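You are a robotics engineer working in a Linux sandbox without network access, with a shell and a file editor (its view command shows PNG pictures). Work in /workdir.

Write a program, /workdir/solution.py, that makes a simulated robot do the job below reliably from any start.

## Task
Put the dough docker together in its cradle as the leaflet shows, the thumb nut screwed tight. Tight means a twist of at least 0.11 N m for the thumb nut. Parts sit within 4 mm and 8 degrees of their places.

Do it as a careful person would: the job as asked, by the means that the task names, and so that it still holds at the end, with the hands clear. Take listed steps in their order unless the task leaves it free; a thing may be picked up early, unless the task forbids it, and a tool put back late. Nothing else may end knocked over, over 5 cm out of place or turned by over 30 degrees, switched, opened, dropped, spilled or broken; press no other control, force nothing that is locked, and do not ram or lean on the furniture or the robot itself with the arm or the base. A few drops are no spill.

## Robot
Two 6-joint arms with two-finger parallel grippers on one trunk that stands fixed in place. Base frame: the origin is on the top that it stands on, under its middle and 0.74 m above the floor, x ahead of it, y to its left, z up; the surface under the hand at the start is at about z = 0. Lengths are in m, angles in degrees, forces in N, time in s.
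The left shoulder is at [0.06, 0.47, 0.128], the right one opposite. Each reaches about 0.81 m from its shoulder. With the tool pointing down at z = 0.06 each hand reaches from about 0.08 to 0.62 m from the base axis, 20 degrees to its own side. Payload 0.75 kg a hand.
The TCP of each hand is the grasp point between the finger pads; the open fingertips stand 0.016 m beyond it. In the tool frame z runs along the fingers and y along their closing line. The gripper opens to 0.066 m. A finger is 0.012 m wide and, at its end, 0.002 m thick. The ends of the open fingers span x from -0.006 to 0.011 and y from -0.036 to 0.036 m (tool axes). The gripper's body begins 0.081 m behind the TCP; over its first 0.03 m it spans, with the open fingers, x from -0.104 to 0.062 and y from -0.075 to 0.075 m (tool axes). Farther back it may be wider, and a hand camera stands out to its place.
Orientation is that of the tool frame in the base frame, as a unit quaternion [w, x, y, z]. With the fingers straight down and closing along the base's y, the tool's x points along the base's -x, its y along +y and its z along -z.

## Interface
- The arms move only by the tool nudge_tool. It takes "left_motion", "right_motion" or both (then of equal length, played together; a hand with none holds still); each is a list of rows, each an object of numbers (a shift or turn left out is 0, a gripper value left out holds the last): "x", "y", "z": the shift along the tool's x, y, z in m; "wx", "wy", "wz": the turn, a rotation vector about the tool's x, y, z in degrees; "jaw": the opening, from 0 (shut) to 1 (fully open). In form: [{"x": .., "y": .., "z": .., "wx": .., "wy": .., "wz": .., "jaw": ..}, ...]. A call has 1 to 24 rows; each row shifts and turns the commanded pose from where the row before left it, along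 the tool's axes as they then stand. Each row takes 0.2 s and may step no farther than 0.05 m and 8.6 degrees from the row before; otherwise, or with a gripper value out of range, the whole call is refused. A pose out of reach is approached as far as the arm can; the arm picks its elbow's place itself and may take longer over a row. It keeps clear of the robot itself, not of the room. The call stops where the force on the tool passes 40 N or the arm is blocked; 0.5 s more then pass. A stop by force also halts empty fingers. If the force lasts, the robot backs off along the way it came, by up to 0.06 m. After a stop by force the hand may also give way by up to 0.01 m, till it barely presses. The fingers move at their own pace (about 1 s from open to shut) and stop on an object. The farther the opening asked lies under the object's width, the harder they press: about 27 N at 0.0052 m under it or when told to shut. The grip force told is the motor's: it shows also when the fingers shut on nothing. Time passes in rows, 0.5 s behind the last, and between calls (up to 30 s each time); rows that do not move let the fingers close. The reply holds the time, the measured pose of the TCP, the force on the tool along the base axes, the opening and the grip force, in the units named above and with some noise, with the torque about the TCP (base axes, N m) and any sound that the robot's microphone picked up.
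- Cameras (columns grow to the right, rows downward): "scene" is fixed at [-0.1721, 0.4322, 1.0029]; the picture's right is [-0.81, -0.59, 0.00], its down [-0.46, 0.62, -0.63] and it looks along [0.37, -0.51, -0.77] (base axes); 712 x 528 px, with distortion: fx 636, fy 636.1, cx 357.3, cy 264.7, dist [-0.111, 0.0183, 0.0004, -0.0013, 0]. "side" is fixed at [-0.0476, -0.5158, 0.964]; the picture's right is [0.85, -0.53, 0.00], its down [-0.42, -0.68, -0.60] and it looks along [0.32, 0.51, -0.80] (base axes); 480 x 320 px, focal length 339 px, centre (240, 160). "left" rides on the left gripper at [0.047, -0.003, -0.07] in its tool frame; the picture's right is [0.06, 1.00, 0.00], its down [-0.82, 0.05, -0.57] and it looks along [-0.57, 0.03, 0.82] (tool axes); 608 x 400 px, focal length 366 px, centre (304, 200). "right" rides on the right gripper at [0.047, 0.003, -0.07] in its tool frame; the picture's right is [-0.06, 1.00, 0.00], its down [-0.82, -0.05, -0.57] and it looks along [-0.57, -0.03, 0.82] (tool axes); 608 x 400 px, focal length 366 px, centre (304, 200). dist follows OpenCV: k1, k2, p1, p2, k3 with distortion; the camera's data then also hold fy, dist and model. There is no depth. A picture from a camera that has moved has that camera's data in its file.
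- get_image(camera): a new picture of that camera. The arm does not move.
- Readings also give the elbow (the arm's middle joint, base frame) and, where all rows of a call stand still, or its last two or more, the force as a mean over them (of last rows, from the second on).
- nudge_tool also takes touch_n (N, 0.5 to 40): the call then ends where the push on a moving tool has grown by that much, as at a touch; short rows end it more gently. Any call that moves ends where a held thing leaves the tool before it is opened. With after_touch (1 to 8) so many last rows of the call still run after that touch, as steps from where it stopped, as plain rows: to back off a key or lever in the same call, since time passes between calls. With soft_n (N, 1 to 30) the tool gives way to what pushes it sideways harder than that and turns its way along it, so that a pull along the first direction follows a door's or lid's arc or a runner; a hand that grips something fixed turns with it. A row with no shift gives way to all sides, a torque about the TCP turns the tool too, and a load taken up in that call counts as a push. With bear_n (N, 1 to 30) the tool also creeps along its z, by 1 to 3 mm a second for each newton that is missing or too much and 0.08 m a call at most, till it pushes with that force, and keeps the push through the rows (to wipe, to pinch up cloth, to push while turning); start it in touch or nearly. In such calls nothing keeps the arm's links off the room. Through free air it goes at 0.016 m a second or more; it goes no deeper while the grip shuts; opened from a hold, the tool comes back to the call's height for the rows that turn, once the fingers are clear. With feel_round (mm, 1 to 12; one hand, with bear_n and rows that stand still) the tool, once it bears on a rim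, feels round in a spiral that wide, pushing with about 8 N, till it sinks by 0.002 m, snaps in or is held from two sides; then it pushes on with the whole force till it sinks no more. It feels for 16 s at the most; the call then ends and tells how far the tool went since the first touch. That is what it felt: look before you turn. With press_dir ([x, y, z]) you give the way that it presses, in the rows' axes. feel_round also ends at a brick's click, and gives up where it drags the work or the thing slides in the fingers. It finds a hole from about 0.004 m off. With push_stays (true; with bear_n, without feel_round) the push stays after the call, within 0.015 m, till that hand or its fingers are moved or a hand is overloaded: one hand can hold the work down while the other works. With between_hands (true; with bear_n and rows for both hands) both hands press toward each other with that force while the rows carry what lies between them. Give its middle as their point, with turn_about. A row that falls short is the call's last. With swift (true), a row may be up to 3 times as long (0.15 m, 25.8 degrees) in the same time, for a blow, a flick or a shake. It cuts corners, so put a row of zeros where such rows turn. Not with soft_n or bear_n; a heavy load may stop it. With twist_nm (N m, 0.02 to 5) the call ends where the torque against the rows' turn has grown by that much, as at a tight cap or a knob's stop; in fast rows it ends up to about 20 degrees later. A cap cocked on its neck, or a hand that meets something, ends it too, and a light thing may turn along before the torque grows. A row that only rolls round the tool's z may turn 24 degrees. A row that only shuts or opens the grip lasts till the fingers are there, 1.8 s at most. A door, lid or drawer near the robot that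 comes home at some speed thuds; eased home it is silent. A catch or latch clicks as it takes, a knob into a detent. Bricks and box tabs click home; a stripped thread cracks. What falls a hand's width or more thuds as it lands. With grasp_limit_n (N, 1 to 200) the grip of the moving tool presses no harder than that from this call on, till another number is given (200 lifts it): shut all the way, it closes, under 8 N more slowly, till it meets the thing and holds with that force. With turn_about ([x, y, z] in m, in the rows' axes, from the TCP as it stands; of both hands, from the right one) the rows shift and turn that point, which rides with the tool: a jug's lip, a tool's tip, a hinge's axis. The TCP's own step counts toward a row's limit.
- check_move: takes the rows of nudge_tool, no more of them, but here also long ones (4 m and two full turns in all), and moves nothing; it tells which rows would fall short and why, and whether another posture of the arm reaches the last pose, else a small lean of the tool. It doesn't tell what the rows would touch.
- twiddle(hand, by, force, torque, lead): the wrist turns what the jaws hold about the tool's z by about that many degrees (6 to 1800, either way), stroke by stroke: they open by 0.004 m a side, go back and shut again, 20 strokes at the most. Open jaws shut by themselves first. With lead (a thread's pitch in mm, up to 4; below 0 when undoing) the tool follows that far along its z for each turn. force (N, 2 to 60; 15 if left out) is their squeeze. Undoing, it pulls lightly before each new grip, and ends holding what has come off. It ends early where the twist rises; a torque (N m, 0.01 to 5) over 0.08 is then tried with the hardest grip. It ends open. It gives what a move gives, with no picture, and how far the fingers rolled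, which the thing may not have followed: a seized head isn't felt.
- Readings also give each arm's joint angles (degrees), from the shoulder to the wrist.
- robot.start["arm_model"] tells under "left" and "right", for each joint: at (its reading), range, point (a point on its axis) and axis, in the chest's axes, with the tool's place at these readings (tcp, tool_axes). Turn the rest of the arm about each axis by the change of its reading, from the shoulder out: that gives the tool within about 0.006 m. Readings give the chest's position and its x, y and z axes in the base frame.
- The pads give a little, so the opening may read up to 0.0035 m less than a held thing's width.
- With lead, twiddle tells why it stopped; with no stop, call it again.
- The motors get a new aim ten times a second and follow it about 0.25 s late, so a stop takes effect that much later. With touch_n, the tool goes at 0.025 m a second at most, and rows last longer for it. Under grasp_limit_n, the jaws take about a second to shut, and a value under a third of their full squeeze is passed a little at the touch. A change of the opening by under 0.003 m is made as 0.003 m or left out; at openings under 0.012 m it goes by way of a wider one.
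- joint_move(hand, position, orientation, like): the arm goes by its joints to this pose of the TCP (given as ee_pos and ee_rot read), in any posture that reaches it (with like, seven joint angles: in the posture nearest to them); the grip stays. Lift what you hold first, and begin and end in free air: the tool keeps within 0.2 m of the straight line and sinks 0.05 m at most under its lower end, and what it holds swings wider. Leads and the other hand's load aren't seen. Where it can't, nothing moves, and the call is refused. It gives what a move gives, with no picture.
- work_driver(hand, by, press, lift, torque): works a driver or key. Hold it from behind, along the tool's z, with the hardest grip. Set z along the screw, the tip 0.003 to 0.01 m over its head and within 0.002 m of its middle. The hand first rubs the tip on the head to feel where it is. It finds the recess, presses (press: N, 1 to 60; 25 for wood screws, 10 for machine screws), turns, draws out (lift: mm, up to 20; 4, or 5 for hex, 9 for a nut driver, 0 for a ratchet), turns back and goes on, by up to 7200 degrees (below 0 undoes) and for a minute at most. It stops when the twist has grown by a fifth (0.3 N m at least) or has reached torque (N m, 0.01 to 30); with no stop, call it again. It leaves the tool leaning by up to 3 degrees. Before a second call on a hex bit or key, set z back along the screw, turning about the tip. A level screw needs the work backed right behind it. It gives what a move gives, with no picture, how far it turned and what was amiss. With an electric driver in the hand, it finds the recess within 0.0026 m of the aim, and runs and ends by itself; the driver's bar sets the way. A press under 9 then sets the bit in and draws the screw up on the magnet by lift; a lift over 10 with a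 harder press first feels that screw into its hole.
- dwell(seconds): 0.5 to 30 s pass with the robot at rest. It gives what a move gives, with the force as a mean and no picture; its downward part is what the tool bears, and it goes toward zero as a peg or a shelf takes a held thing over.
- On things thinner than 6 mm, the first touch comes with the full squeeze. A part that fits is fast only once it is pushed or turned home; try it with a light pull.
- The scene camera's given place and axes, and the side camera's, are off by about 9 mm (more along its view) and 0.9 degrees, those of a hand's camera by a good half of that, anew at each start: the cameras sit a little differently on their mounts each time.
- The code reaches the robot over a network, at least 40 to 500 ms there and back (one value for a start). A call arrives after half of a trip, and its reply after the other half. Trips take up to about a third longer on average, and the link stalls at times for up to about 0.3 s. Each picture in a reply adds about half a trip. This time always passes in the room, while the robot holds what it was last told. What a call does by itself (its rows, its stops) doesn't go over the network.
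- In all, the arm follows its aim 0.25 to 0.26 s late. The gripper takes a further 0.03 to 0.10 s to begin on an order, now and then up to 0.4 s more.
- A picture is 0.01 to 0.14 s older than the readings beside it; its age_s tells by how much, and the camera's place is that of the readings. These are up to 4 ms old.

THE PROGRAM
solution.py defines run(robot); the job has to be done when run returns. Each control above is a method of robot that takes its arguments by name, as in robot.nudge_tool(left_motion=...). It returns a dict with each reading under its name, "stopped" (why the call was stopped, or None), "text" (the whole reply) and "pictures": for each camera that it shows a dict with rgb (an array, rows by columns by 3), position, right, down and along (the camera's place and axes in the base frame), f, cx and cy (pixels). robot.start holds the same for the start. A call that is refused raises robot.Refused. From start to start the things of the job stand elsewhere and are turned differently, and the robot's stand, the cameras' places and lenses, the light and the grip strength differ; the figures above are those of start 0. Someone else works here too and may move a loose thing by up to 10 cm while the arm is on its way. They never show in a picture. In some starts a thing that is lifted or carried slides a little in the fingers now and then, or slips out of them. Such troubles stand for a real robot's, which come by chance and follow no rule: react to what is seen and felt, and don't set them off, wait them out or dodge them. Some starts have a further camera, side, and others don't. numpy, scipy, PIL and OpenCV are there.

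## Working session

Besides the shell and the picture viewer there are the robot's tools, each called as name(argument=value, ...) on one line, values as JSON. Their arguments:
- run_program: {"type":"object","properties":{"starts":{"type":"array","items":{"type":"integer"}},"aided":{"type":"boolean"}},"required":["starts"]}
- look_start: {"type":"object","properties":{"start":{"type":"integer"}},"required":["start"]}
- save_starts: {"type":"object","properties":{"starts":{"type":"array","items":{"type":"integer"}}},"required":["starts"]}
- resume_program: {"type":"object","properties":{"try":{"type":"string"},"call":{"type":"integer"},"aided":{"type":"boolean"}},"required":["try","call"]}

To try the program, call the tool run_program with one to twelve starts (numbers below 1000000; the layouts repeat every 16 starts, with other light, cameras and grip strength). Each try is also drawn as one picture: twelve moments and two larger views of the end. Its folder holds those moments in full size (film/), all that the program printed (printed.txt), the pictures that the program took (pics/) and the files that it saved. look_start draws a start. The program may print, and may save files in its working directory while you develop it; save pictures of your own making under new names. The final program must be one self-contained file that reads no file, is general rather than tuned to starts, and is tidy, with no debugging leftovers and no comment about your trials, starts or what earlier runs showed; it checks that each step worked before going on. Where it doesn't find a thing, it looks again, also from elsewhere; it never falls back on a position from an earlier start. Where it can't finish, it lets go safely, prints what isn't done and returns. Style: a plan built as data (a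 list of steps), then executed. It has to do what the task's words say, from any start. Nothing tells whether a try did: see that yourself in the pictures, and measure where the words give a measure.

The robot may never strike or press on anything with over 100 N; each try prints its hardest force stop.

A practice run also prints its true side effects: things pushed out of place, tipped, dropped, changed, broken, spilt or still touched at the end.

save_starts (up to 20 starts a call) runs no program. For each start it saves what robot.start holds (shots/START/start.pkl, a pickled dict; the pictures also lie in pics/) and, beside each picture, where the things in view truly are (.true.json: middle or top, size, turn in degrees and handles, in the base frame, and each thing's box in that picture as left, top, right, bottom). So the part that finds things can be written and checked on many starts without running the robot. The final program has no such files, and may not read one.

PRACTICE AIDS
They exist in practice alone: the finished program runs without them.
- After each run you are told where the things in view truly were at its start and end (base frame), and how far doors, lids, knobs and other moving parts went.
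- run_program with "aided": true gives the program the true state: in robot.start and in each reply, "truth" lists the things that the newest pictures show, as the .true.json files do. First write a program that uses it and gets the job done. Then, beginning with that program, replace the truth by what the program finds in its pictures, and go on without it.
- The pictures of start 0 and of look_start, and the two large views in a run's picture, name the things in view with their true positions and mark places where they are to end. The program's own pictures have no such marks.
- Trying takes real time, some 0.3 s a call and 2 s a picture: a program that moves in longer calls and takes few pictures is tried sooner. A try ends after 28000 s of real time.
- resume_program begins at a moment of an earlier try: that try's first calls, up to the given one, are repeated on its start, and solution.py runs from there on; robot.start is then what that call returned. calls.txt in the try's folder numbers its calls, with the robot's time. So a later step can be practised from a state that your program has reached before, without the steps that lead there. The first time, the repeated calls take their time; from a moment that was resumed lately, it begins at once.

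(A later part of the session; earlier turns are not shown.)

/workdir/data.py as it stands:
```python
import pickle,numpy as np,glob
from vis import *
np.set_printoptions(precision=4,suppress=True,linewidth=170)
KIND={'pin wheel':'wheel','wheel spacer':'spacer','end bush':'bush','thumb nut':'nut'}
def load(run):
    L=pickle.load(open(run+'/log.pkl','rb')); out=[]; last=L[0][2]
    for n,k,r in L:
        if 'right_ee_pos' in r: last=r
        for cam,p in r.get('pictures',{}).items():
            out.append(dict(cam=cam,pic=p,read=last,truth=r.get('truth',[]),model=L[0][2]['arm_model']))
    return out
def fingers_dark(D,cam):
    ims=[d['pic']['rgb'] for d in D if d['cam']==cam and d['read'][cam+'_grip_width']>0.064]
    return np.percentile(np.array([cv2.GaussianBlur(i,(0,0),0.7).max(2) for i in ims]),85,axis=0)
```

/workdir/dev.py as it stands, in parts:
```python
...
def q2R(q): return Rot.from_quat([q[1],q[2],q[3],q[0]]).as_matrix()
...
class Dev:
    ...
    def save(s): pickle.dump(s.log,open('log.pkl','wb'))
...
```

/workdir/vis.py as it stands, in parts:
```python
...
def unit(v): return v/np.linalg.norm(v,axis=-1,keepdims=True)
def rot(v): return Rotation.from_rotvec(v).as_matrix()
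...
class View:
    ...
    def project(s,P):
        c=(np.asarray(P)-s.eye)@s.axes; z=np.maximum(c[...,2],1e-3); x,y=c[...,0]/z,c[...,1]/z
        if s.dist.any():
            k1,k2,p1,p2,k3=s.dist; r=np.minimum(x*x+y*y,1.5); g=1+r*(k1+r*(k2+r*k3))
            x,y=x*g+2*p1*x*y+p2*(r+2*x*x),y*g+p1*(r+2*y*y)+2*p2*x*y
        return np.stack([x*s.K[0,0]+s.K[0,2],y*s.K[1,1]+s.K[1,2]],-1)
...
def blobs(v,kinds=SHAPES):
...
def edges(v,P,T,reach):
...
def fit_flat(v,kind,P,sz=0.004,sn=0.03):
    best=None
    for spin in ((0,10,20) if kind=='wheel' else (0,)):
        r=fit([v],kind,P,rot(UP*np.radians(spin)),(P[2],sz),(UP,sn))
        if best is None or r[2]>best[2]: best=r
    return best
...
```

View /workdir/v/m.png

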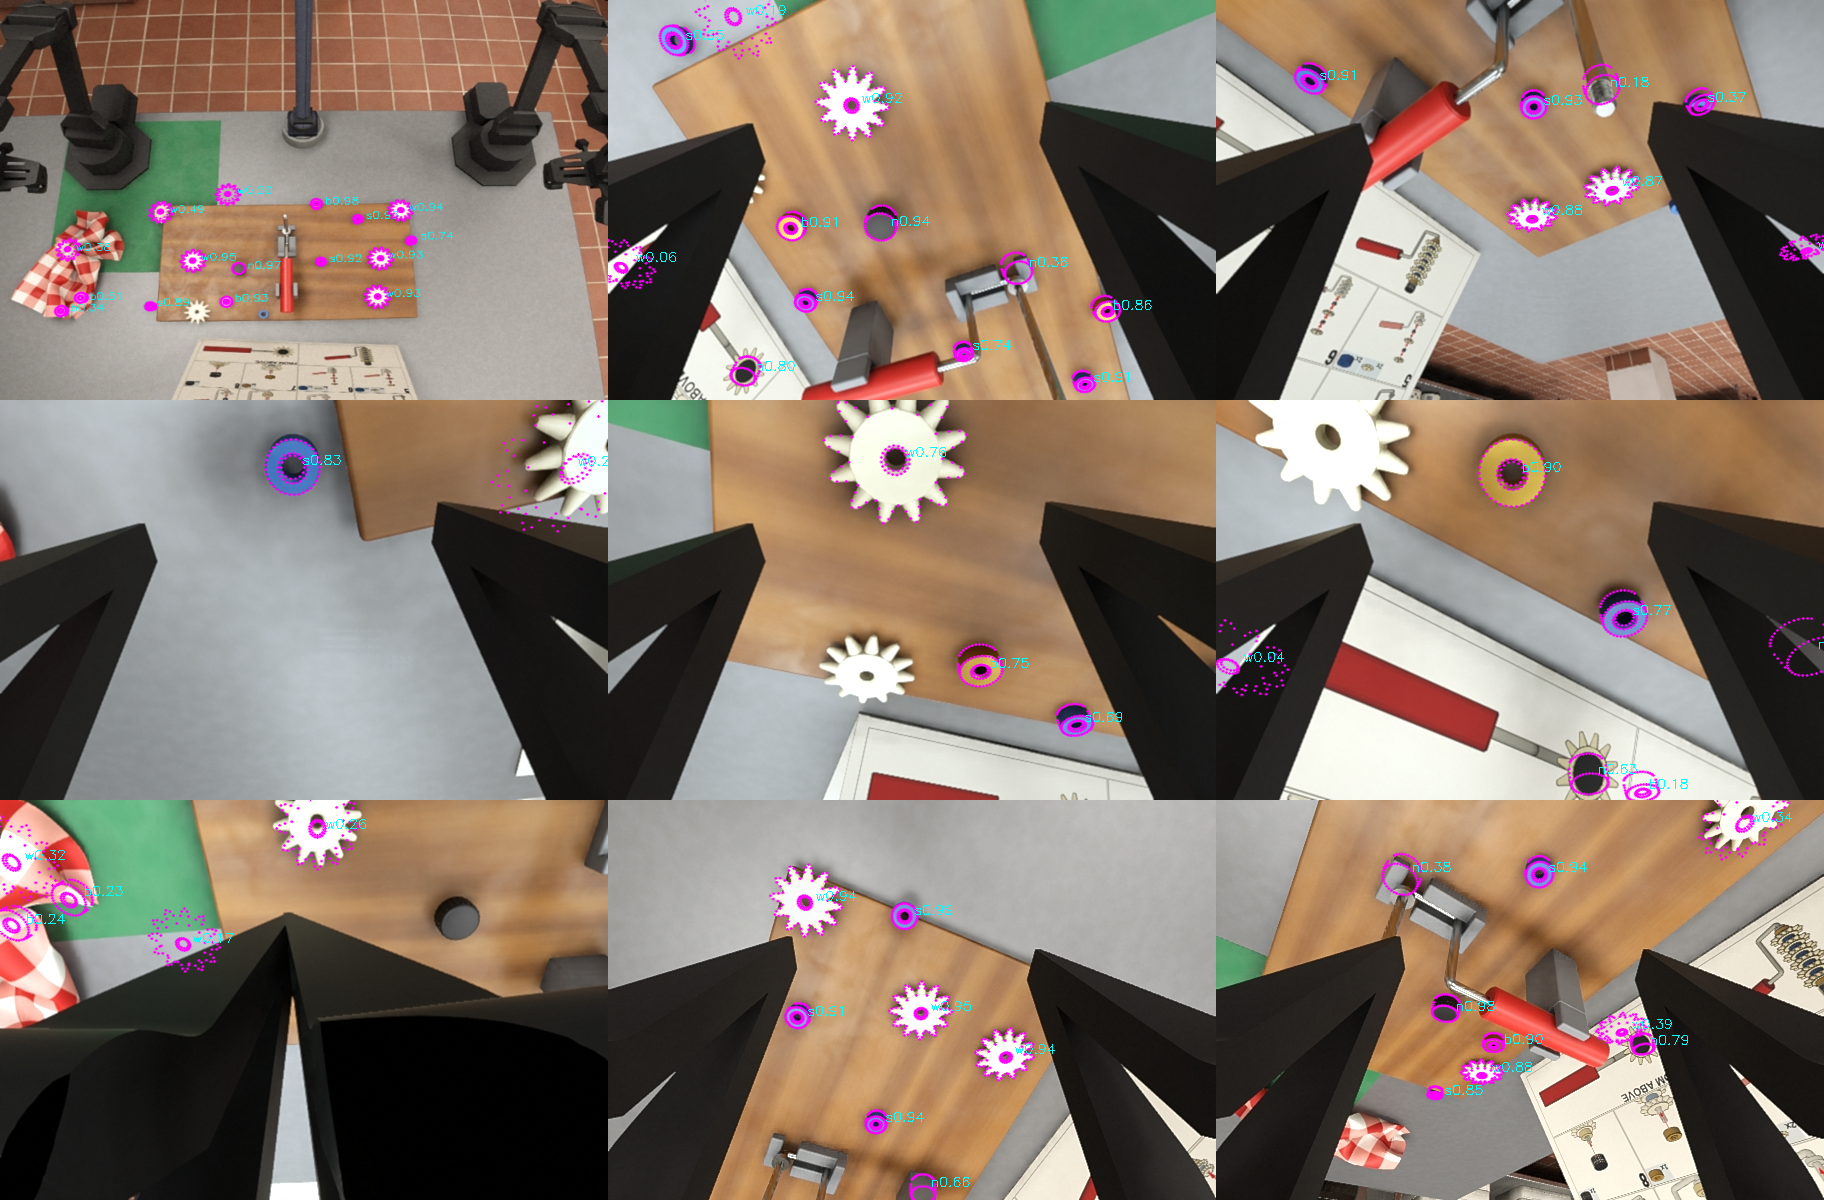

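```bash
cd /workdir; cat > t5.py <<'EOF'
from data import *
import sys,time
O={}
for run in sorted(glob.glob('runs/004_*')):
    D=load(run)
    F={c:cv2.erode((fingers_dark(D,c)>70).astype(np.uint8),np.ones((5,5)))>0 for c in('left','right')}
    for h in F:
        obs=[]
        for i,d in enumerate(D):
            if d['cam']!=h or d['read'][h+'_grip_width']<0.064: continue
            v=View(d['pic']); v.free=F[h]
            for k,P,uv,sz in blobs(v):
                c,R,q,seen=fit_flat(v,k,P,0.02,0.06)
                if q<0.7 or seen<0.9: continue
                T=[t for t in d['truth'] if KIND.get(t['name'])==k]
                if not T: continue
                t=min(T,key=lambda t:np.linalg.norm(np.array(t['centre'])[:2]-c[:2]))
                if np.linalg.norm(np.array(t['centre'])[:2]-c[:2])>0.04 or t['tilt'] not in(0,180): continue
                obs.append(dict(i=i,k=k,q=np.array(d['read'][h+'_joint angles']),eye=v.eye,axes=v.axes,c=(c-v.eye)@v.axes,n=R[:,2]@v.axes,true=np.array(t['centre']),F=d['read'][h+'_wrist_force']))
        O[run,h]=(obs,D[0]['model'][h]); print(run,h,len(obs))
pickle.dump(O,open('obs.pkl','wb'))
EOF
python3 t5.py
cat > t6.py <<'EOF'
from data import *
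from scipy.optimize import least_squares
np.set_printoptions(precision=2)
O=pickle.load(open('obs.pkl','rb'))
J=[0,1,3,4,5,6]
def chain(m,q):
    R=np.eye(3);t=np.zeros(3);A=[];P=[]
    for j in J:
        a=unit(np.array(m['axis'][j]));p=np.array(m['point'][j])+[0,0,.128]
        A.append(R@a);P.append(R@p+t)
        Ri=rot(a*np.radians(q[j]-m['at'][j])); t=t+R@(p-Ri@p);R=R@Ri
    return np.array(A),np.array(P),R@(np.array(m['tcp'])+[0,0,.128])+t
def grav(A,P,tcp):
    M=[(0.8,0.3*P[1]+0.7*P[2],1),(0.3,(P[2]+P[3])/2,2),(0.4,(P[3]+P[4])/2,3),(0.2,P[4]*0.8+tcp*.2,4),(0.7,P[4]*0.5+tcp*0.5,5)]
    return np.array([sum(A[j]@np.cross(c-P[j],[0,0,-9.81*w]) for w,c,k in M if k>=j) for j in range(6)])
for key,(obs,m) in O.items():
    ch={o['i']:chain(m,o['q']) for o in obs}; G={i:grav(*ch[i]) for i in ch}
    def cam(o,x):
        A,P,_=ch[o['i']]; g=G[o['i']]; d=np.radians(x[:6]+np.r_[0,x[12]*g[1],x[13]*g[2],x[14]*g[3],x[15]*g[4],0])
        eye=o['eye']+o['axes']@x[6:9]*1e-3; R=o['axes']@rot(np.radians(x[9:12]))
        for j in range(5,-1,-1):
            Q=rot(A[j]*d[j]); eye=P[j]+Q@(eye-P[j]); R=Q@R
        return eye+x[16:19]*1e-3,R
    def res(x,pr):
        r=[]; C={}
        for o in obs:
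            if o['i'] not in C: C[o['i']]=cam(o,x)
            eye,R=C[o['i']]; c=(o['true']-eye)@R; e=unit(o['c'])
            d=c-o['c']; r.append(np.r_[(d-e*(d@e))[:2]*1e3,(d@e)*1e3*(0.1/c[2])**2*0.3])
        return np.r_[np.ravel(r),x/pr]
    for name,pr in (('none',np.r_[[1e-3]*19]),('off',np.r_[[3]*6,[4]*3,[.4]*3,[1e-3]*7]),('off+g',np.r_[[3]*6,[4]*3,[.4]*3,[1]*4,[1e-3]*3])):
        s=least_squares(res,np.zeros(19),args=(pr,),loss='soft_l1',x_scale=pr)
        r=s.fun[:-19].reshape(-1,3)
        print(key,name,'rms',r.std(0),'max',abs(r).max(0), s.x[:16] if name!='none' else '')
EOF
python3 t6.py
```

```text
runs/004_start1 left 55
runs/004_start1 right 66
runs/004_start11 left 70
runs/004_start11 right 53
runs/004_start13 left 65
runs/004_start13 right 53
runs/004_start3 left 28
runs/004_start3 right 76
runs/004_start4 left 36
runs/004_start4 right 68
runs/004_start7 left 48
runs/004_start7 right 79
('runs/004_start1', 'left') none rms [7.45 7.84 0.19] max [25.46 17.99  0.57] 
('runs/004_start1', 'left') off rms [0.82 0.74 0.26] max [1.55 1.83 1.11] [ 0.46  0.84 -0.2  -2.21  0.71  2.12  0.28  0.61 -6.62  0.33 -0.03 -0.05 -0.    0.    0.   -0.  ]
('runs/004_start1', 'left') off+g rms [0.73 0.6  0.25] max [1.56 1.5  1.03] [ 0.45  2.11 -1.36 -2.2   1.09  2.11  0.74 -1.2  -8.09 -0.05 -0.09 -0.11 -0.12  0.14  0.27 -0.27]
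('runs/004_start1', 'right') none rms [5.22 5.27 0.71] max [18.72 15.73  3.65] 
('runs/004_start1', 'right') off rms [0.45 0.64 0.34] max [1.3  2.55 1.57] [ 0.54 -0.31  0.42 -1.08 -1.18  2.2   3.38  1.22 10.91  0.16 -0.04 -0.01 -0.   -0.    0.    0.  ]
('runs/004_start1', 'right') off+g rms [0.43 0.63 0.33] max [1.44 2.49 1.5 ] [ 0.55 -0.33  0.82 -1.1  -1.12  2.21  3.32  0.83 11.54  0.16 -0.02  0.   -0.01 -0.11  0.05  0.44]
('runs/004_start11', 'left') none rms [2.84 4.72 0.51] max [ 7.35 11.22  2.18] 
('runs/004_start11', 'left') off rms [0.84 0.8  0.35] max [1.78 2.29 1.35] [-0.46  0.64 -0.01 -0.07  0.5   0.32 -0.73  3.8   3.28 -0.28 -0.55 -0.31 -0.   -0.    0.   -0.  ]
('runs/004_start11', 'left') off+g rms [0.78 0.7  0.36] max [1.84 2.24 1.33] [-0.44  1.68 -0.23 -0.07  0.63  0.32 -0.8   4.6   0.28 -0.47 -0.52 -0.31 -0.06 -0.04 -0.5  -0.79]
('runs/004_start11', 'right') none rms [2.77 2.57 0.3 ] max [7.22 6.98 1.07] 
('runs/004_start11', 'right') off rms [0.95 0.67 0.22] max [1.98 1.41 0.57] [ 0.71  0.02 -0.52 -0.72 -0.56  1.08  5.22  2.18  3.95 -0.32 -0.42 -0.3   0.    0.    0.    0.  ]
('runs/004_start11', 'right') off+g rms [0.88 0.62 0.22] max [1.96 1.98 0.53] [ 0.69 -0.58 -1.25 -0.68 -0.49  1.11  5.54  0.43  7.44 -0.3  -0.45 -0.31  0.03  0.21  0.3   0.51]
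('runs/004_start13', 'left') none rms [8.78 5.43 0.26] max [30.34 14.41  1.35] 
('runs/004_start13', 'left') off rms [0.34 0.49 0.26] max [0.83 1.72 1.15] [  0.18   0.26   0.16  -1.02   0.09  -4.06   4.47   0.41 -10.78   0.    -0.38  -0.18  -0.     0.     0.    -0.  ]
('runs/004_start13', 'left') off+g rms [0.3  0.49 0.26] max [0.7  1.71 1.15] [  0.19   0.43  -0.01  -1.03   0.09  -4.06   4.52   0.38 -11.16  -0.04  -0.38  -0.18  -0.01   0.03   0.21  -0.14]
('runs/004_start13', 'right') none rms [10.06 14.86  0.24] max [26.82 31.77  0.78] 
('runs/004_start13', 'right') off rms [0.54 0.67 0.23] max [1.5  1.86 0.7 ] [-1.61 -0.2   0.04  4.43  0.9   0.53  0.23 -0.01  6.6  -0.41 -0.16 -0.11  0.   -0.   -0.    0.  ]
('runs/004_start13', 'right') off+g rms [0.54 0.62 0.23] max [1.58 1.52 0.71] [-1.62 -0.8   1.02  4.42  0.56  0.52  0.6   0.97  6.52 -0.27 -0.21 -0.13  0.05 -0.13 -0.36  0.13]
('runs/004_start3', 'left') none rms [ 8.46 13.65  0.13] max [26.24 29.63  0.43] 
('runs/004_start3', 'left') off rms [1.16 0.65 0.17] max [2.98 1.95 0.59] [-1.81 -0.41  0.84  3.54  1.78  1.97  6.9   5.69  2.97 -0.19 -0.19 -0.24 -0.    0.   -0.    0.  ]
('runs/004_start3', 'left') off+g rms [1.06 0.62 0.17] max [2.82 1.46 0.62] [-1.81  0.14  0.22  3.52  1.68  1.95  6.99  4.75  2.63 -0.46 -0.25 -0.28 -0.07  0.17 -0.27 -0.01]
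('runs/004_start3', 'right') none rms [4.8  5.09 0.21] max [13.53 17.89  0.87] 
('runs/004_start3', 'right') off rms [1.53 1.1  0.24] max [6.39 3.17 1.19] [-1.21  0.87 -0.73  1.54  2.43  0.49 -4.05 -2.7  -0.1  -0.23  0.41  0.25 -0.    0.    0.   -0.  ]
('runs/004_start3', 'right') off+g rms [1.44 1.04 0.25] max [5.57 2.54 1.34] [-1.21  1.42 -2.14  1.57  2.27  0.46 -3.8  -2.66 -1.34 -0.37  0.34  0.22 -0.07  0.39 -0.12 -0.68]
('runs/004_start4', 'left') none rms [6.6  8.9  0.24] max [14.33 24.03  0.8 ] 
('runs/004_start4', 'left') off rms [0.57 0.69 0.22] max [1.52 1.77 0.6 ] [ 0.33  0.63 -0.32 -1.74  0.98 -1.76 -1.09 -2.23  5.41  0.5   0.26  0.26 -0.   -0.    0.   -0.  ]
('runs/004_start4', 'left') off+g rms [0.48 0.56 0.22] max [1.52 1.67 0.6 ] [ 0.33  1.74 -0.58 -1.74  1.19 -1.78 -0.81 -2.48  3.17  0.27  0.23  0.21 -0.09 -0.04  0.16 -0.39]
('runs/004_start4', 'right') none rms [6.73 8.67 0.17] max [25.58 21.05  0.39] 
('runs/004_start4', 'right') off rms [0.48 0.5  0.27] max [1.35 1.49 1.41] [ 0.52  0.53 -0.51 -2.17  1.15  1.74 -2.22  3.94 -5.74  0.37  0.02  0.08 -0.    0.    0.   -0.  ]
('runs/004_start4', 'right') off+g rms [0.39 0.4  0.26] max [1.03 1.14 1.35] [ 0.55  1.19 -1.13 -2.19  1.37  1.77 -2.08  3.11 -6.18  0.21 -0.    0.07 -0.06  0.07  0.73  0.  ]
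('runs/004_start7', 'left') none rms [4.28 4.19 0.32] max [14.3  12.13  1.42] 
('runs/004_start7', 'left') off rms [0.95 0.77 0.31] max [2.03 3.17 1.32] [ 0.68 -0.16  0.07 -0.73 -1.75 -1.79  3.73  0.64 -3.92 -0.07  0.09  0.07  0.    0.    0.    0.  ]
('runs/004_start7', 'left') off+g rms [0.76 0.76 0.31] max [2.22 3.62 1.34] [ 0.67 -1.44  0.23 -0.67 -2.03 -1.77  2.59 -0.03  0.07  0.15  0.28  0.18  0.08  0.11  0.62  0.72]
('runs/004_start7', 'right') none rms [3.54 3.57 0.31] max [8.2  7.75 1.23] 
('runs/004_start7', 'right') off rms [0.95 0.91 0.3 ] max [2.3  3.86 1.64] [ 0.78 -0.17  0.39 -0.63 -1.77  1.09 -0.34 -3.71  5.83 -0.89  0.01  0.03  0.    0.   -0.    0.  ]
('runs/004_start7', 'right') off+g rms [0.79 0.72 0.31] max [2.16 2.98 1.72] [ 0.78 -1.64  1.41 -0.65 -1.94  1.08  0.1  -3.41  9.7  -0.47 -0.05 -0.    0.1  -0.13 -0.22  0.89]
```

```bash
cd /workdir; cat > t7.py <<'EOF'
exec(open('t6.py').read().split('for key,')[0])
for key,(obs,m) in O.items():
    L=pickle.load(open(key[0]+'/log.pkl','rb')); h=key[1]
    S=[];s=np.zeros(6);ql=None
    for n,k,r in L:
        if 'right_ee_pos' in r:
            q=np.array(r[h+'_joint angles'])[J]
            if ql is not None: s=np.clip(s+np.where(abs(q-ql)>0.25,q-ql,0)/0.5,-1,1)
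            ql=q
        for c in r.get('pictures',{}): S.append(s.copy())
    ch={o['i']:chain(m,o['q']) for o in obs}; G={i:grav(*ch[i]) for i in ch}
    def cam(o,x):
        A,P,_=ch[o['i']]; g=G[o['i']]; d=np.radians(x[:6]+np.r_[0,x[12]*g[1],x[13]*g[2],x[14]*g[3],x[15]*g[4],0]+x[22:28]*S[o['i']])
        eye=o['eye']+o['axes']@x[6:9]*1e-3+x[28]*1e-3*unit(P[2]-P[1])+x[29]*1e-3*unit(P[4]-P[2]); R=o['axes']@rot(np.radians(x[9:12]))
        for j in range(5,-1,-1):
            Q=rot(A[j]*d[j]); eye=P[j]+Q@(eye-P[j]); R=Q@R
        Q=rot(np.radians([x[19],x[20],0])); eye=P[0]+Q@(eye-P[0]); R=Q@R
        return eye+x[16:19]*1e-3,R
    def res(x,pr):
        r=[]; C={}
        for o in obs:
            if o['i'] not in C: C[o['i']]=cam(o,x)
            eye,R=C[o['i']]; c=(o['true']-eye)@R; oc=o['c']*[1,1,1+x[21]/100]; e=unit(oc)
            d=c-oc; r.append(np.r_[(d-e*(d@e))[:2]*1e3,(d@e)*1e3*(0.1/c[2])**2*0.3])
        return np.r_[np.ravel(r),x/pr]
    e=1e-3; base=np.r_[[3]*6,[6]*3,[.4]*3,[e]*18]; print(key)
    for name,idx,sg in (('g',range(12,16),1),('base',range(16,21),np.array([3,3,3,.5,.5])),('f',[21],1),('back',range(22,28),.5),('len',[28,29],3)):
        pr=base.copy(); pr[list(idx)]=sg
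        s=least_squares(res,np.zeros(30),args=(pr,),loss='soft_l1',x_scale=pr,max_nfev=15)
        r=s.fun[:-30].reshape(-1,3)
        print('   ',name,'rms',r.std(0)[:2],s.x[list(idx)])
EOF
python3 t7.py
```

```text
('runs/004_start1', 'left')
    g rms [0.73 0.6 ] [-0.12  0.14  0.24 -0.32]
    base rms [0.13 0.25] [ 5.08 -2.11 -0.02  0.14 -0.37]
    f rms [0.81 0.74] [-0.27]
    back rms [0.76 0.65] [-0.1  -0.08 -0.03  0.01 -0.04 -0.16]
    len rms [0.74 0.54] [2.95 1.92]
('runs/004_start1', 'right')
    g rms [0.43 0.63] [-0.01 -0.11  0.06  0.46]
    base rms [0.25 0.45] [-2.34  1.06 -0.18 -0.05  0.35]
    f rms [0.45 0.64] [0.02]
    back rms [0.44 0.58] [ 0.01  0.   -0.   -0.03 -0.01 -0.07]
    len rms [0.45 0.64] [-0.52  0.62]
('runs/004_start11', 'left')
    g rms [0.78 0.7 ] [-0.06 -0.04 -0.52 -0.81]
    base rms [0.36 0.41] [ 5.44 -0.27  1.26 -0.06 -0.1 ]
    f rms [0.84 0.8 ] [0.23]
    back rms [0.84 0.61] [-0.04 -0.08 -0.05  0.04  0.08 -0.12]
    len rms [0.8  0.68] [2.43 1.27]
('runs/004_start11', 'right')
    g rms [0.87 0.63] [0.03 0.21 0.32 0.56]
    base rms [0.56 0.37] [-5.38  1.92 -0.59  0.15 -0.15]
    f rms [0.95 0.67] [0.1]
    back rms [0.92 0.62] [ 0.05 -0.05 -0.02 -0.03  0.01 -0.  ]
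    len rms [0.93 0.63] [-0.08 -1.71]
('runs/004_start13', 'left')
    g rms [0.3  0.49] [-0.01  0.04  0.17 -0.18]
    base rms [0.16 0.28] [ 1.79 -0.04  0.71  0.08 -0.3 ]
    f rms [0.34 0.49] [-0.12]
    back rms [0.32 0.47] [-0.03 -0.    0.   -0.01  0.    0.01]
    len rms [0.33 0.46] [0.72 0.52]
('runs/004_start13', 'right')
    g rms [0.54 0.61] [ 0.05 -0.11 -0.31  0.16]
    base rms [0.26 0.38] [ 1.81 -3.64 -0.75  0.17  0.09]
    f rms [0.54 0.67] [-0.02]
    back rms [0.47 0.56] [ 0.02  0.02 -0.01  0.05  0.    0.15]
    len rms [0.51 0.61] [-0.72 -1.92]
('runs/004_start3', 'left')
    g rms [1.06 0.62] [-0.06  0.16 -0.31  0.01]
    base rms [0.15 0.19] [ 8.26  2.78 -1.1  -0.28  0.13]
    f rms [1.14 0.66] [-0.15]
    back rms [0.92 0.6 ] [-0.1  -0.05  0.    0.02 -0.1  -0.08]
    len rms [1.12 0.64] [-0.67  1.61]
('runs/004_start3', 'right')
    g rms [1.44 1.04] [-0.07  0.39 -0.12 -0.69]
    base rms [0.23 0.3 ] [ 7.58 -2.01 -1.29  0.12 -0.24]
    f rms [1.53 1.09] [-0.52]
    back rms [1.52 0.89] [-0.09 -0.04 -0.08  0.09  0.11 -0.02]
    len rms [1.48 1.09] [0.2  1.31]
('runs/004_start4', 'left')
    g rms [0.48 0.55] [-0.09 -0.02  0.24 -0.32]
    base rms [0.18 0.43] [ 4.25 -1.95 -1.41 -0.09 -0.07]
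    f rms [0.56 0.69] [0.24]
    back rms [0.45 0.58] [-0.11 -0.08 -0.05  0.02  0.01 -0.04]
    len rms [0.5 0.5] [2.9  1.02]
('runs/004_start4', 'right')
    g rms [0.39 0.4 ] [-0.06  0.07  0.68 -0.06]
    base rms [0.17 0.26] [ 2.51  1.99 -0.47  0.01  0.07]
    f rms [0.49 0.48] [-0.28]
    back rms [0.42 0.44] [-0.03 -0.07 -0.03 -0.    0.02 -0.01]
    len rms [0.44 0.36] [1.45 1.27]
('runs/004_start7', 'left')
    g rms [0.76 0.76] [0.08 0.11 0.62 0.7 ]
    base rms [0.29 0.25] [-6.17 -0.78  0.05  0.04  0.1 ]
    f rms [0.94 0.73] [0.69]
    back rms [0.87 0.69] [ 0.1  -0.05 -0.04 -0.1   0.01 -0.02]
    len rms [0.84 0.74] [-0.95 -2.26]
('runs/004_start7', 'right')
    g rms [0.78 0.72] [ 0.1  -0.13 -0.18  0.96]
    base rms [0.28 0.37] [-7.94 -0.45 -0.38 -0.1  -0.23]
    f rms [0.94 0.9 ] [0.66]
    back rms [0.85 0.94] [0.05 0.03 0.02 0.09 0.01 0.1 ]
    len rms [0.87 0.75] [-2.48 -1.72]
```

```bash
cd /workdir; cat > t8.py <<'EOF'
from data import *
from PIL import Image
D=load('runs/004_start1'); 
ims=[d['pic']['rgb'] for d in D if d['cam']=='right'][-4:]
g=lambda i:(255*(i/255.)**0.5).astype(np.uint8)
big=lambda i,x,y:cv2.resize(g(i[y-50:y+50,x-76:x+76]),None,fx=4,fy=4,interpolation=cv2.INTER_CUBIC)
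P=[d['pic']['rgb'] for d in D if d['cam']=='right']
Image.fromarray(np.vstack([np.hstack([g(ims[0]),g(ims[1]),g(ims[3])]),np.hstack([big(ims[3],140,140),big(ims[3],450,130),big(ims[2],290,140)])])).save('v/m.png')
EOF
python3 t8.py; python3 - <<'EOF'
from PIL import Image
import numpy as np
g=lambda i:Image.fromarray((255*(np.array(i.convert('RGB'))/255.)**0.55).astype(np.uint8))
L=[('shots/0/pics/000_scene.png',(300,0,480,120)),('shots/2/pics/000_scene.png',(330,80,510,260)),('shots/8/pics/000_scene.png',(460,90,640,250)),('shots/1/pics/000_scene.png',(170,140,350,310)),('shots/6/pics/000_scene.png',(380,30,560,200)),('shots/13/pics/000_scene.png',(130,110,310,280)),('shots/14/pics/000_scene.png',(290,30,470,190)),('shots/9/pics/000_scene.png',(0,140,180,310))]
M=Image.new('RGB',(1800,900))
for i,(f,b) in enumerate(L):
    c=g(Image.open(f).crop(b)); M.paste(c.resize((int(c.width*2.5),int(c.height*2.5)),Image.BICUBIC),(i%4*450,i//4*450))
M.save('/workdir/v/m2.png')
EOF
```

```text
(no output)
```

View /workdir/v/m.png

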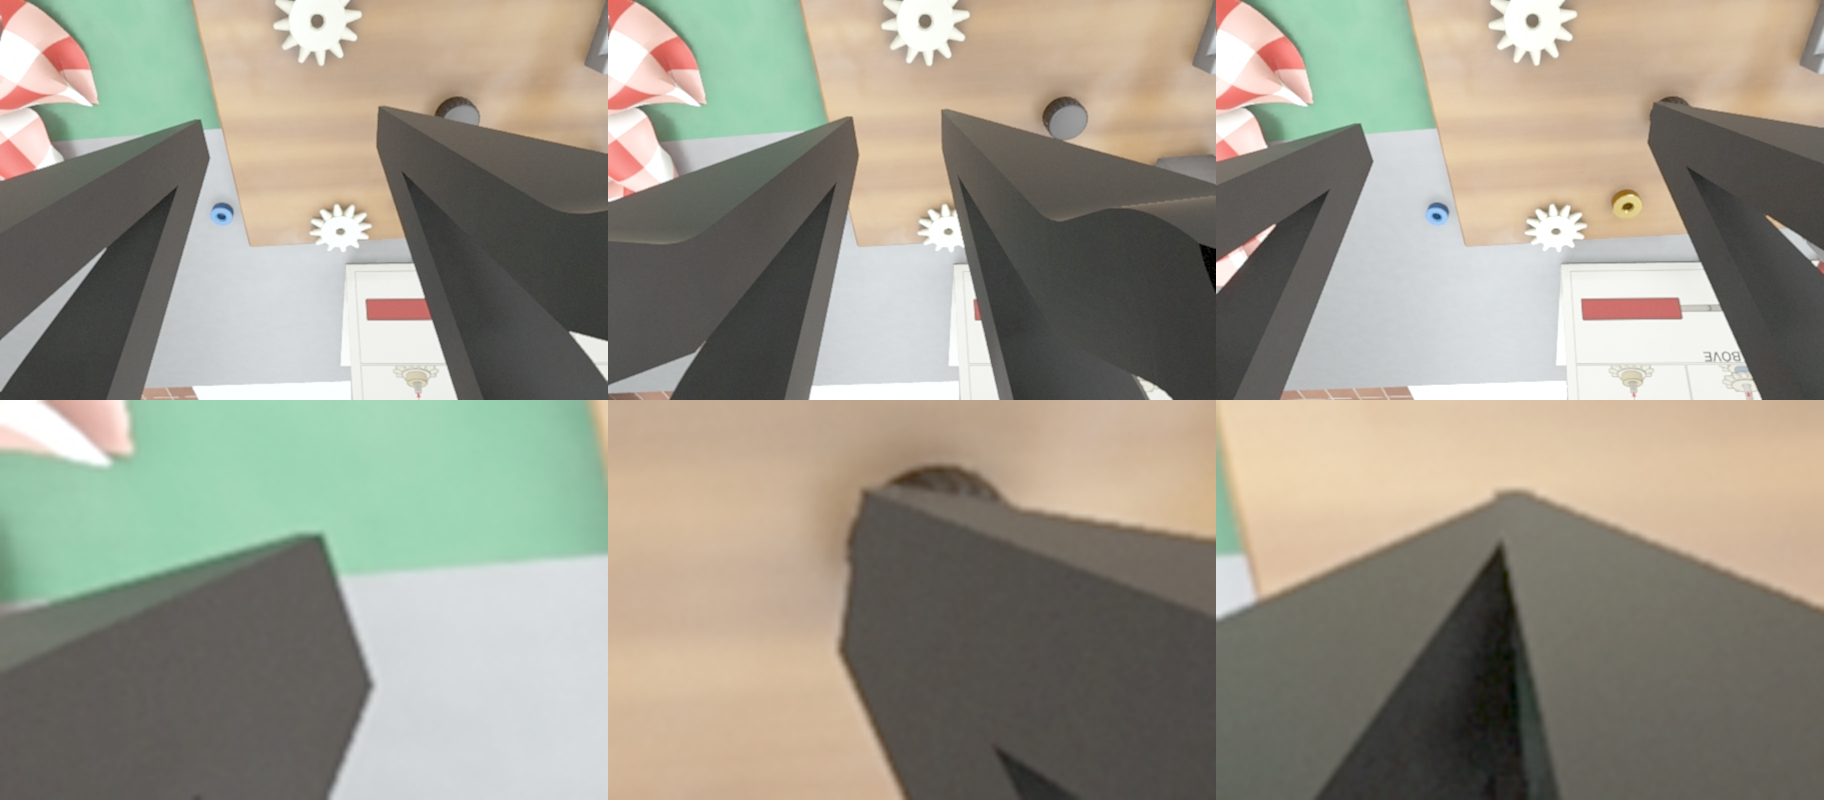

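View /workdir/v/m2.png

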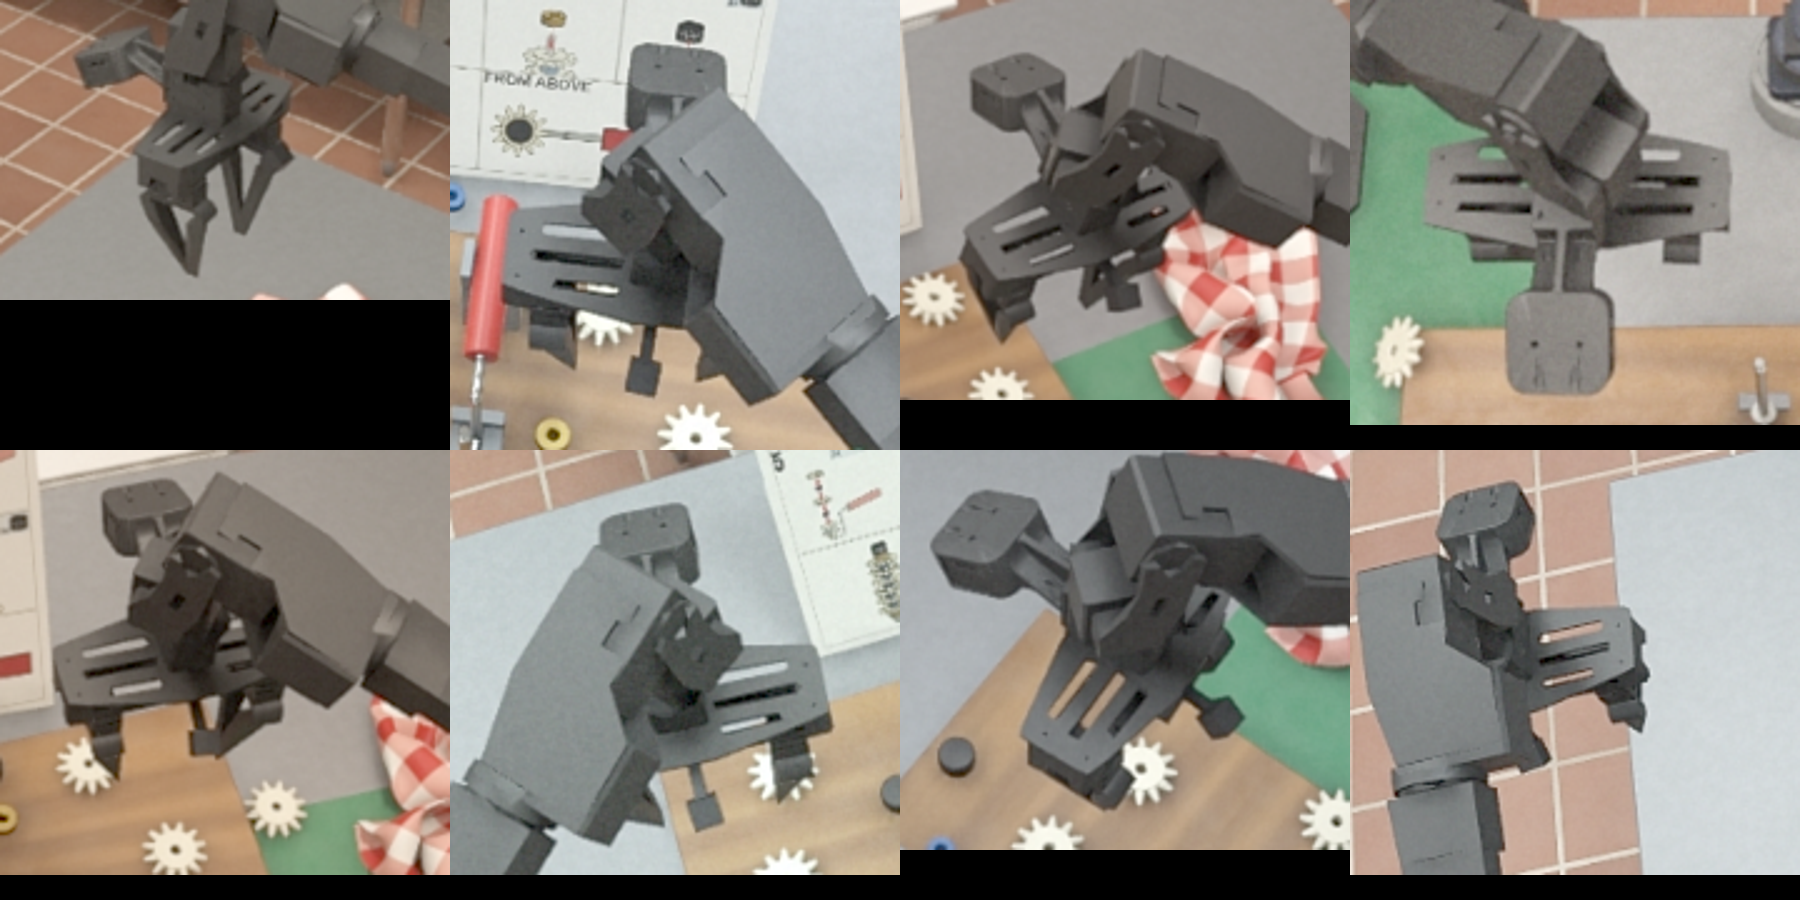

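```bash
cd /workdir; cat > t9.py <<'EOF'
from data import *
from scipy.optimize import least_squares
from dev import q2R
import copy
SET=[]
NOM={}
for run in sorted(glob.glob('runs/004_*')):
    D=load(run)
    for h in('left','right'):
        H=[d for d in D if d['cam']==h]
        E=[];A=[]
        for d in H:
            R=q2R(d['read'][h+'_ee_rot']); v=View(d['pic']); E.append((v.eye-d['read'][h+'_ee_pos'])@R); A.append(R.T@v.axes)
        NOM.setdefault(h,[]).append((np.mean(E,0),np.mean(A,0)))
        im=np.percentile(np.array([d['pic']['rgb'] for d in H if d['read'][h+'_grip_width']>0.064]),75,axis=0).astype(np.uint8)
        SET.append((h,[(0.066,im)]+[(d['read'][h+'_grip_width'],d['pic']['rgb']) for d in H[-4:-2]]))
for h in NOM:
    NOM[h]=(np.mean([n[0] for n in NOM[h]],0),Rotation.from_matrix(np.mean([n[1] for n in NOM[h]],0)).as_matrix()); print(h,np.round(NOM[h][0],5),NOM[h][1].T)
def mk(h,im,m):
    e,A=NOM[h]; A=A@rot(np.radians(m[3:]))
    return View(dict(rgb=im,position=e+m[:3]*1e-3,right=A[:,0],down=A[:,1],along=A[:,2],f=366.1,cx=304,cy=200))
def wire(s,w):
    A=np.array([s[0],s[1],s[2]])*1e-3;B=np.array([s[3],s[4],s[5]])*1e-3
    A2=A+[0,s[6]*1e-3,0]; d1=np.array([s[7],s[8],-1]); d3=np.array([s[9],s[10],-1])
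    P=[A+(B-A)*f for f in np.linspace(.15,.85,8)]+[A2+d1*f for f in np.linspace(.002,.022,12)]+[B+d3*f for f in np.linspace(.002,.04,16)]
    T=[B-A]*8+[d1]*12+[d3]*16
    P=np.array(P)+[0,w/2,0];T=np.array(T)
    return np.vstack([P,P*[1,-1,1]]),np.vstack([T,T*[1,-1,1]])
s=np.array([6,0,16,-6,0,16,1.5,.5,.3,-.2,.05]); M=np.zeros((len(SET),6))
for i,(h,ims) in enumerate(SET):
    dark=cv2.morphologyEx((ims[0][1].max(2)<75).astype(np.uint8),cv2.MORPH_OPEN,np.ones((3,3))); pts=np.argwhere(dark)[:,::-1]; C=[]
    for sg in(-1,1):
        q=pts[(pts[:,0]-304)*sg>0]
        for d in((-sg*.5,-.85),(-sg,0)): C.append(q[(q@d).argmax()])
    K=np.array([[.006,-.033,.016],[-.006,-.033,.016],[.006,.033,.016],[-.006,.033,.016]])
    r=least_squares(lambda t:(mk(h,ims[0][1][:2,:2],np.r_[t,0,0,0]).project(K)-C).ravel(),np.zeros(3)); M[i,:3]=r.x; print(h,r.x,np.round(r.fun,1))
for reach in (25,14,8,5,3,2,1.5):
    obs=[]
    for i,(h,ims) in enumerate(SET):
        for w,im in ims:
            v=mk(h,im,M[i]); v.tone=np.clip(v.soft.max(2),35,110)[...,None].repeat(3,2)/100
            uv,n,off,st,seen=edges(v,*wire(s,w),reach); obs.append((i,h,w,uv+n*off[:,None],n,st>0.05))
    def res(x):
        s=x[:11];M=x[11:].reshape(-1,6);r=[]
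        for i,h,w,uv,n,ok in obs:
            e,A=NOM[h]; c=(wire(s,w)[0]-e-M[i,:3]*1e-3)@(A@rot(np.radians(M[i,3:])))
            r.append(((c[:,:2]/c[:,2:]*366.1+[303.5,199.5]-uv)*n).sum(1)*ok)
        return np.r_[np.concatenate(r),(M/[5,5,5,.3,.3,.3]).ravel()*0.3,(s[2]-16)*100,(s[0]+s[3])*100,(s[6]-1.5)*.3]
    r=least_squares(res,np.r_[s,M.ravel()],loss='soft_l1',f_scale=reach/4,max_nfev=8); s=r.x[:11];M=r.x[11:].reshape(-1,6)
    print(reach,s,np.median(abs(r.fun)))
print(M,M.mean(0),M.std(0))
pickle.dump(M,open('mounts.pkl','wb'))
EOF
python3 t9.py
```

```text
left [ 0.0472 -0.0029 -0.0707] [[ 0.0595  0.9982 -0.0001]
 [-0.8163  0.0485 -0.5756]
 [-0.5746  0.0343  0.8177]]
right [ 0.0472  0.0029 -0.0705] [[-0.06    0.9982  0.0003]
 [-0.8164 -0.0489 -0.5754]
 [-0.5743 -0.0347  0.8179]]
left [ 1.985  -0.4952 -3.6446] [ 0.2 -5.7  1.6  8.1  0.3 -5.4 -2.2  3.7]
right [-11.161    2.3601   8.0319] [-0.2 -7.6  2.1  2.8 -0.1 -3.7 -1.7  9.3]
left [-8.127  -2.2076  3.6422] [ 0.7 -5.9  1.3  7.7  0.3 -5.2 -2.3  4.2]
right [-9.2156  2.9158 -2.1268] [-0.5 -3.9  2.3  4.7 -1.  -5.4 -0.7  5.3]
left [ 2.8466  3.0422 -8.982 ] [-0.  -3.6  1.6  8.9  0.1 -6.8 -1.7  2.1]
right [-8.7555  0.597   5.146 ] [-0.3 -5.2  2.3  5.1 -0.7 -5.3 -1.2  6.2]
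left [-8.4776  5.0223  0.9116] [ 0.2 -5.2  1.7  7.1  0.  -5.6 -2.   4.5]
right [-0.3008 -0.8845  3.1198] [-0.3 -5.4  2.1  5.1 -0.4 -4.7 -1.3  5.7]
left [-2.5594 -0.5576  8.7063] [ 0.7 -6.2  1.1  4.6  0.7 -3.1 -2.6  5.5]
right [-1.5133 -2.1857 -6.2449] [ 0.  -4.5  1.9  3.7 -0.4 -6.2 -1.5  7.7]
left [-3.4191  5.4186 -6.2443] [ 0.6 -6.   1.6  3.8  0.  -5.  -2.2  8. ]
right [-6.8896 -1.4934  4.9985] [-0.2 -6.6  2.4  4.7 -0.1 -5.3 -2.   8.1]
25 [ 4.803   0.1174 15.973  -4.8115  0.1546 16.0431  1.8249  0.2634 -0.0983 -0.3294  0.0889] 0.5324632496103475
14 [ 5.0378  0.1205 16.0202 -4.9456  0.1624 16.0624  1.9165  0.4205 -0.1791 -0.344   0.094 ] 0.5544572215656554
8 [ 4.6326  0.1729 15.9988 -4.627  -0.1254 15.567   1.33    0.3875 -0.1451 -0.3841  0.1065] 0.4771297428058859
5 [ 4.8643  0.2091 16.     -4.8643  0.0144 15.3299  0.9495  0.3716 -0.109  -0.3642  0.1018] 0.4357935620182397
3 [ 4.8991  0.2073 16.     -4.8991  0.0098 15.2923  0.6438  0.3662 -0.0963 -0.3665  0.1025] 0.36472182309356466
2 [ 4.9251  0.1824 16.     -4.9251  0.0071 15.3966  0.4664  0.3654 -0.0872 -0.367   0.1027] 0.29227400560957045
1.5 [ 4.9484  0.1625 16.     -4.9484  0.0089 15.4893  0.2935  0.3661 -0.0798 -0.3664  0.1025] 0.24878714958374737
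[[  1.5119  -1.0877  -3.6744   0.1826   0.2346   0.1563]
 [-11.7983   2.798    7.9179   0.4741  -0.3765   0.6054]
 [ -7.553   -1.9388   3.7262  -0.3774  -0.1792  -0.1146]
 [ -8.8843   3.7079  -1.7214  -0.184   -0.2926  -0.5466]
 [  2.9516   2.2626  -8.7211  -0.1065   0.4371  -0.7737]
 [ -8.7592   1.3689   5.0546  -0.0139  -0.3818  -0.2161]
 [ -8.1928   5.214    1.2825  -0.1643  -0.1403   0.012 ]
 [ -0.3868   0.4146   2.819   -0.1693  -0.736    0.4282]
 [ -3.3118  -1.5722   8.1174   0.2171   0.5125   0.4868]
 [ -1.6699  -2.1747  -6.1781   0.1192   0.0812  -0.3299]
 [ -3.7473   5.8621  -6.1144   0.2218  -0.2608   0.4255]
 [ -6.2524  -1.2634   5.364   -0.4938  -0.1356   0.221 ]] [-4.6744  1.1326  0.656  -0.0245 -0.1031  0.0295] [4.4241 2.7178 5.5475 0.266  0.3465 0.418 ]
```

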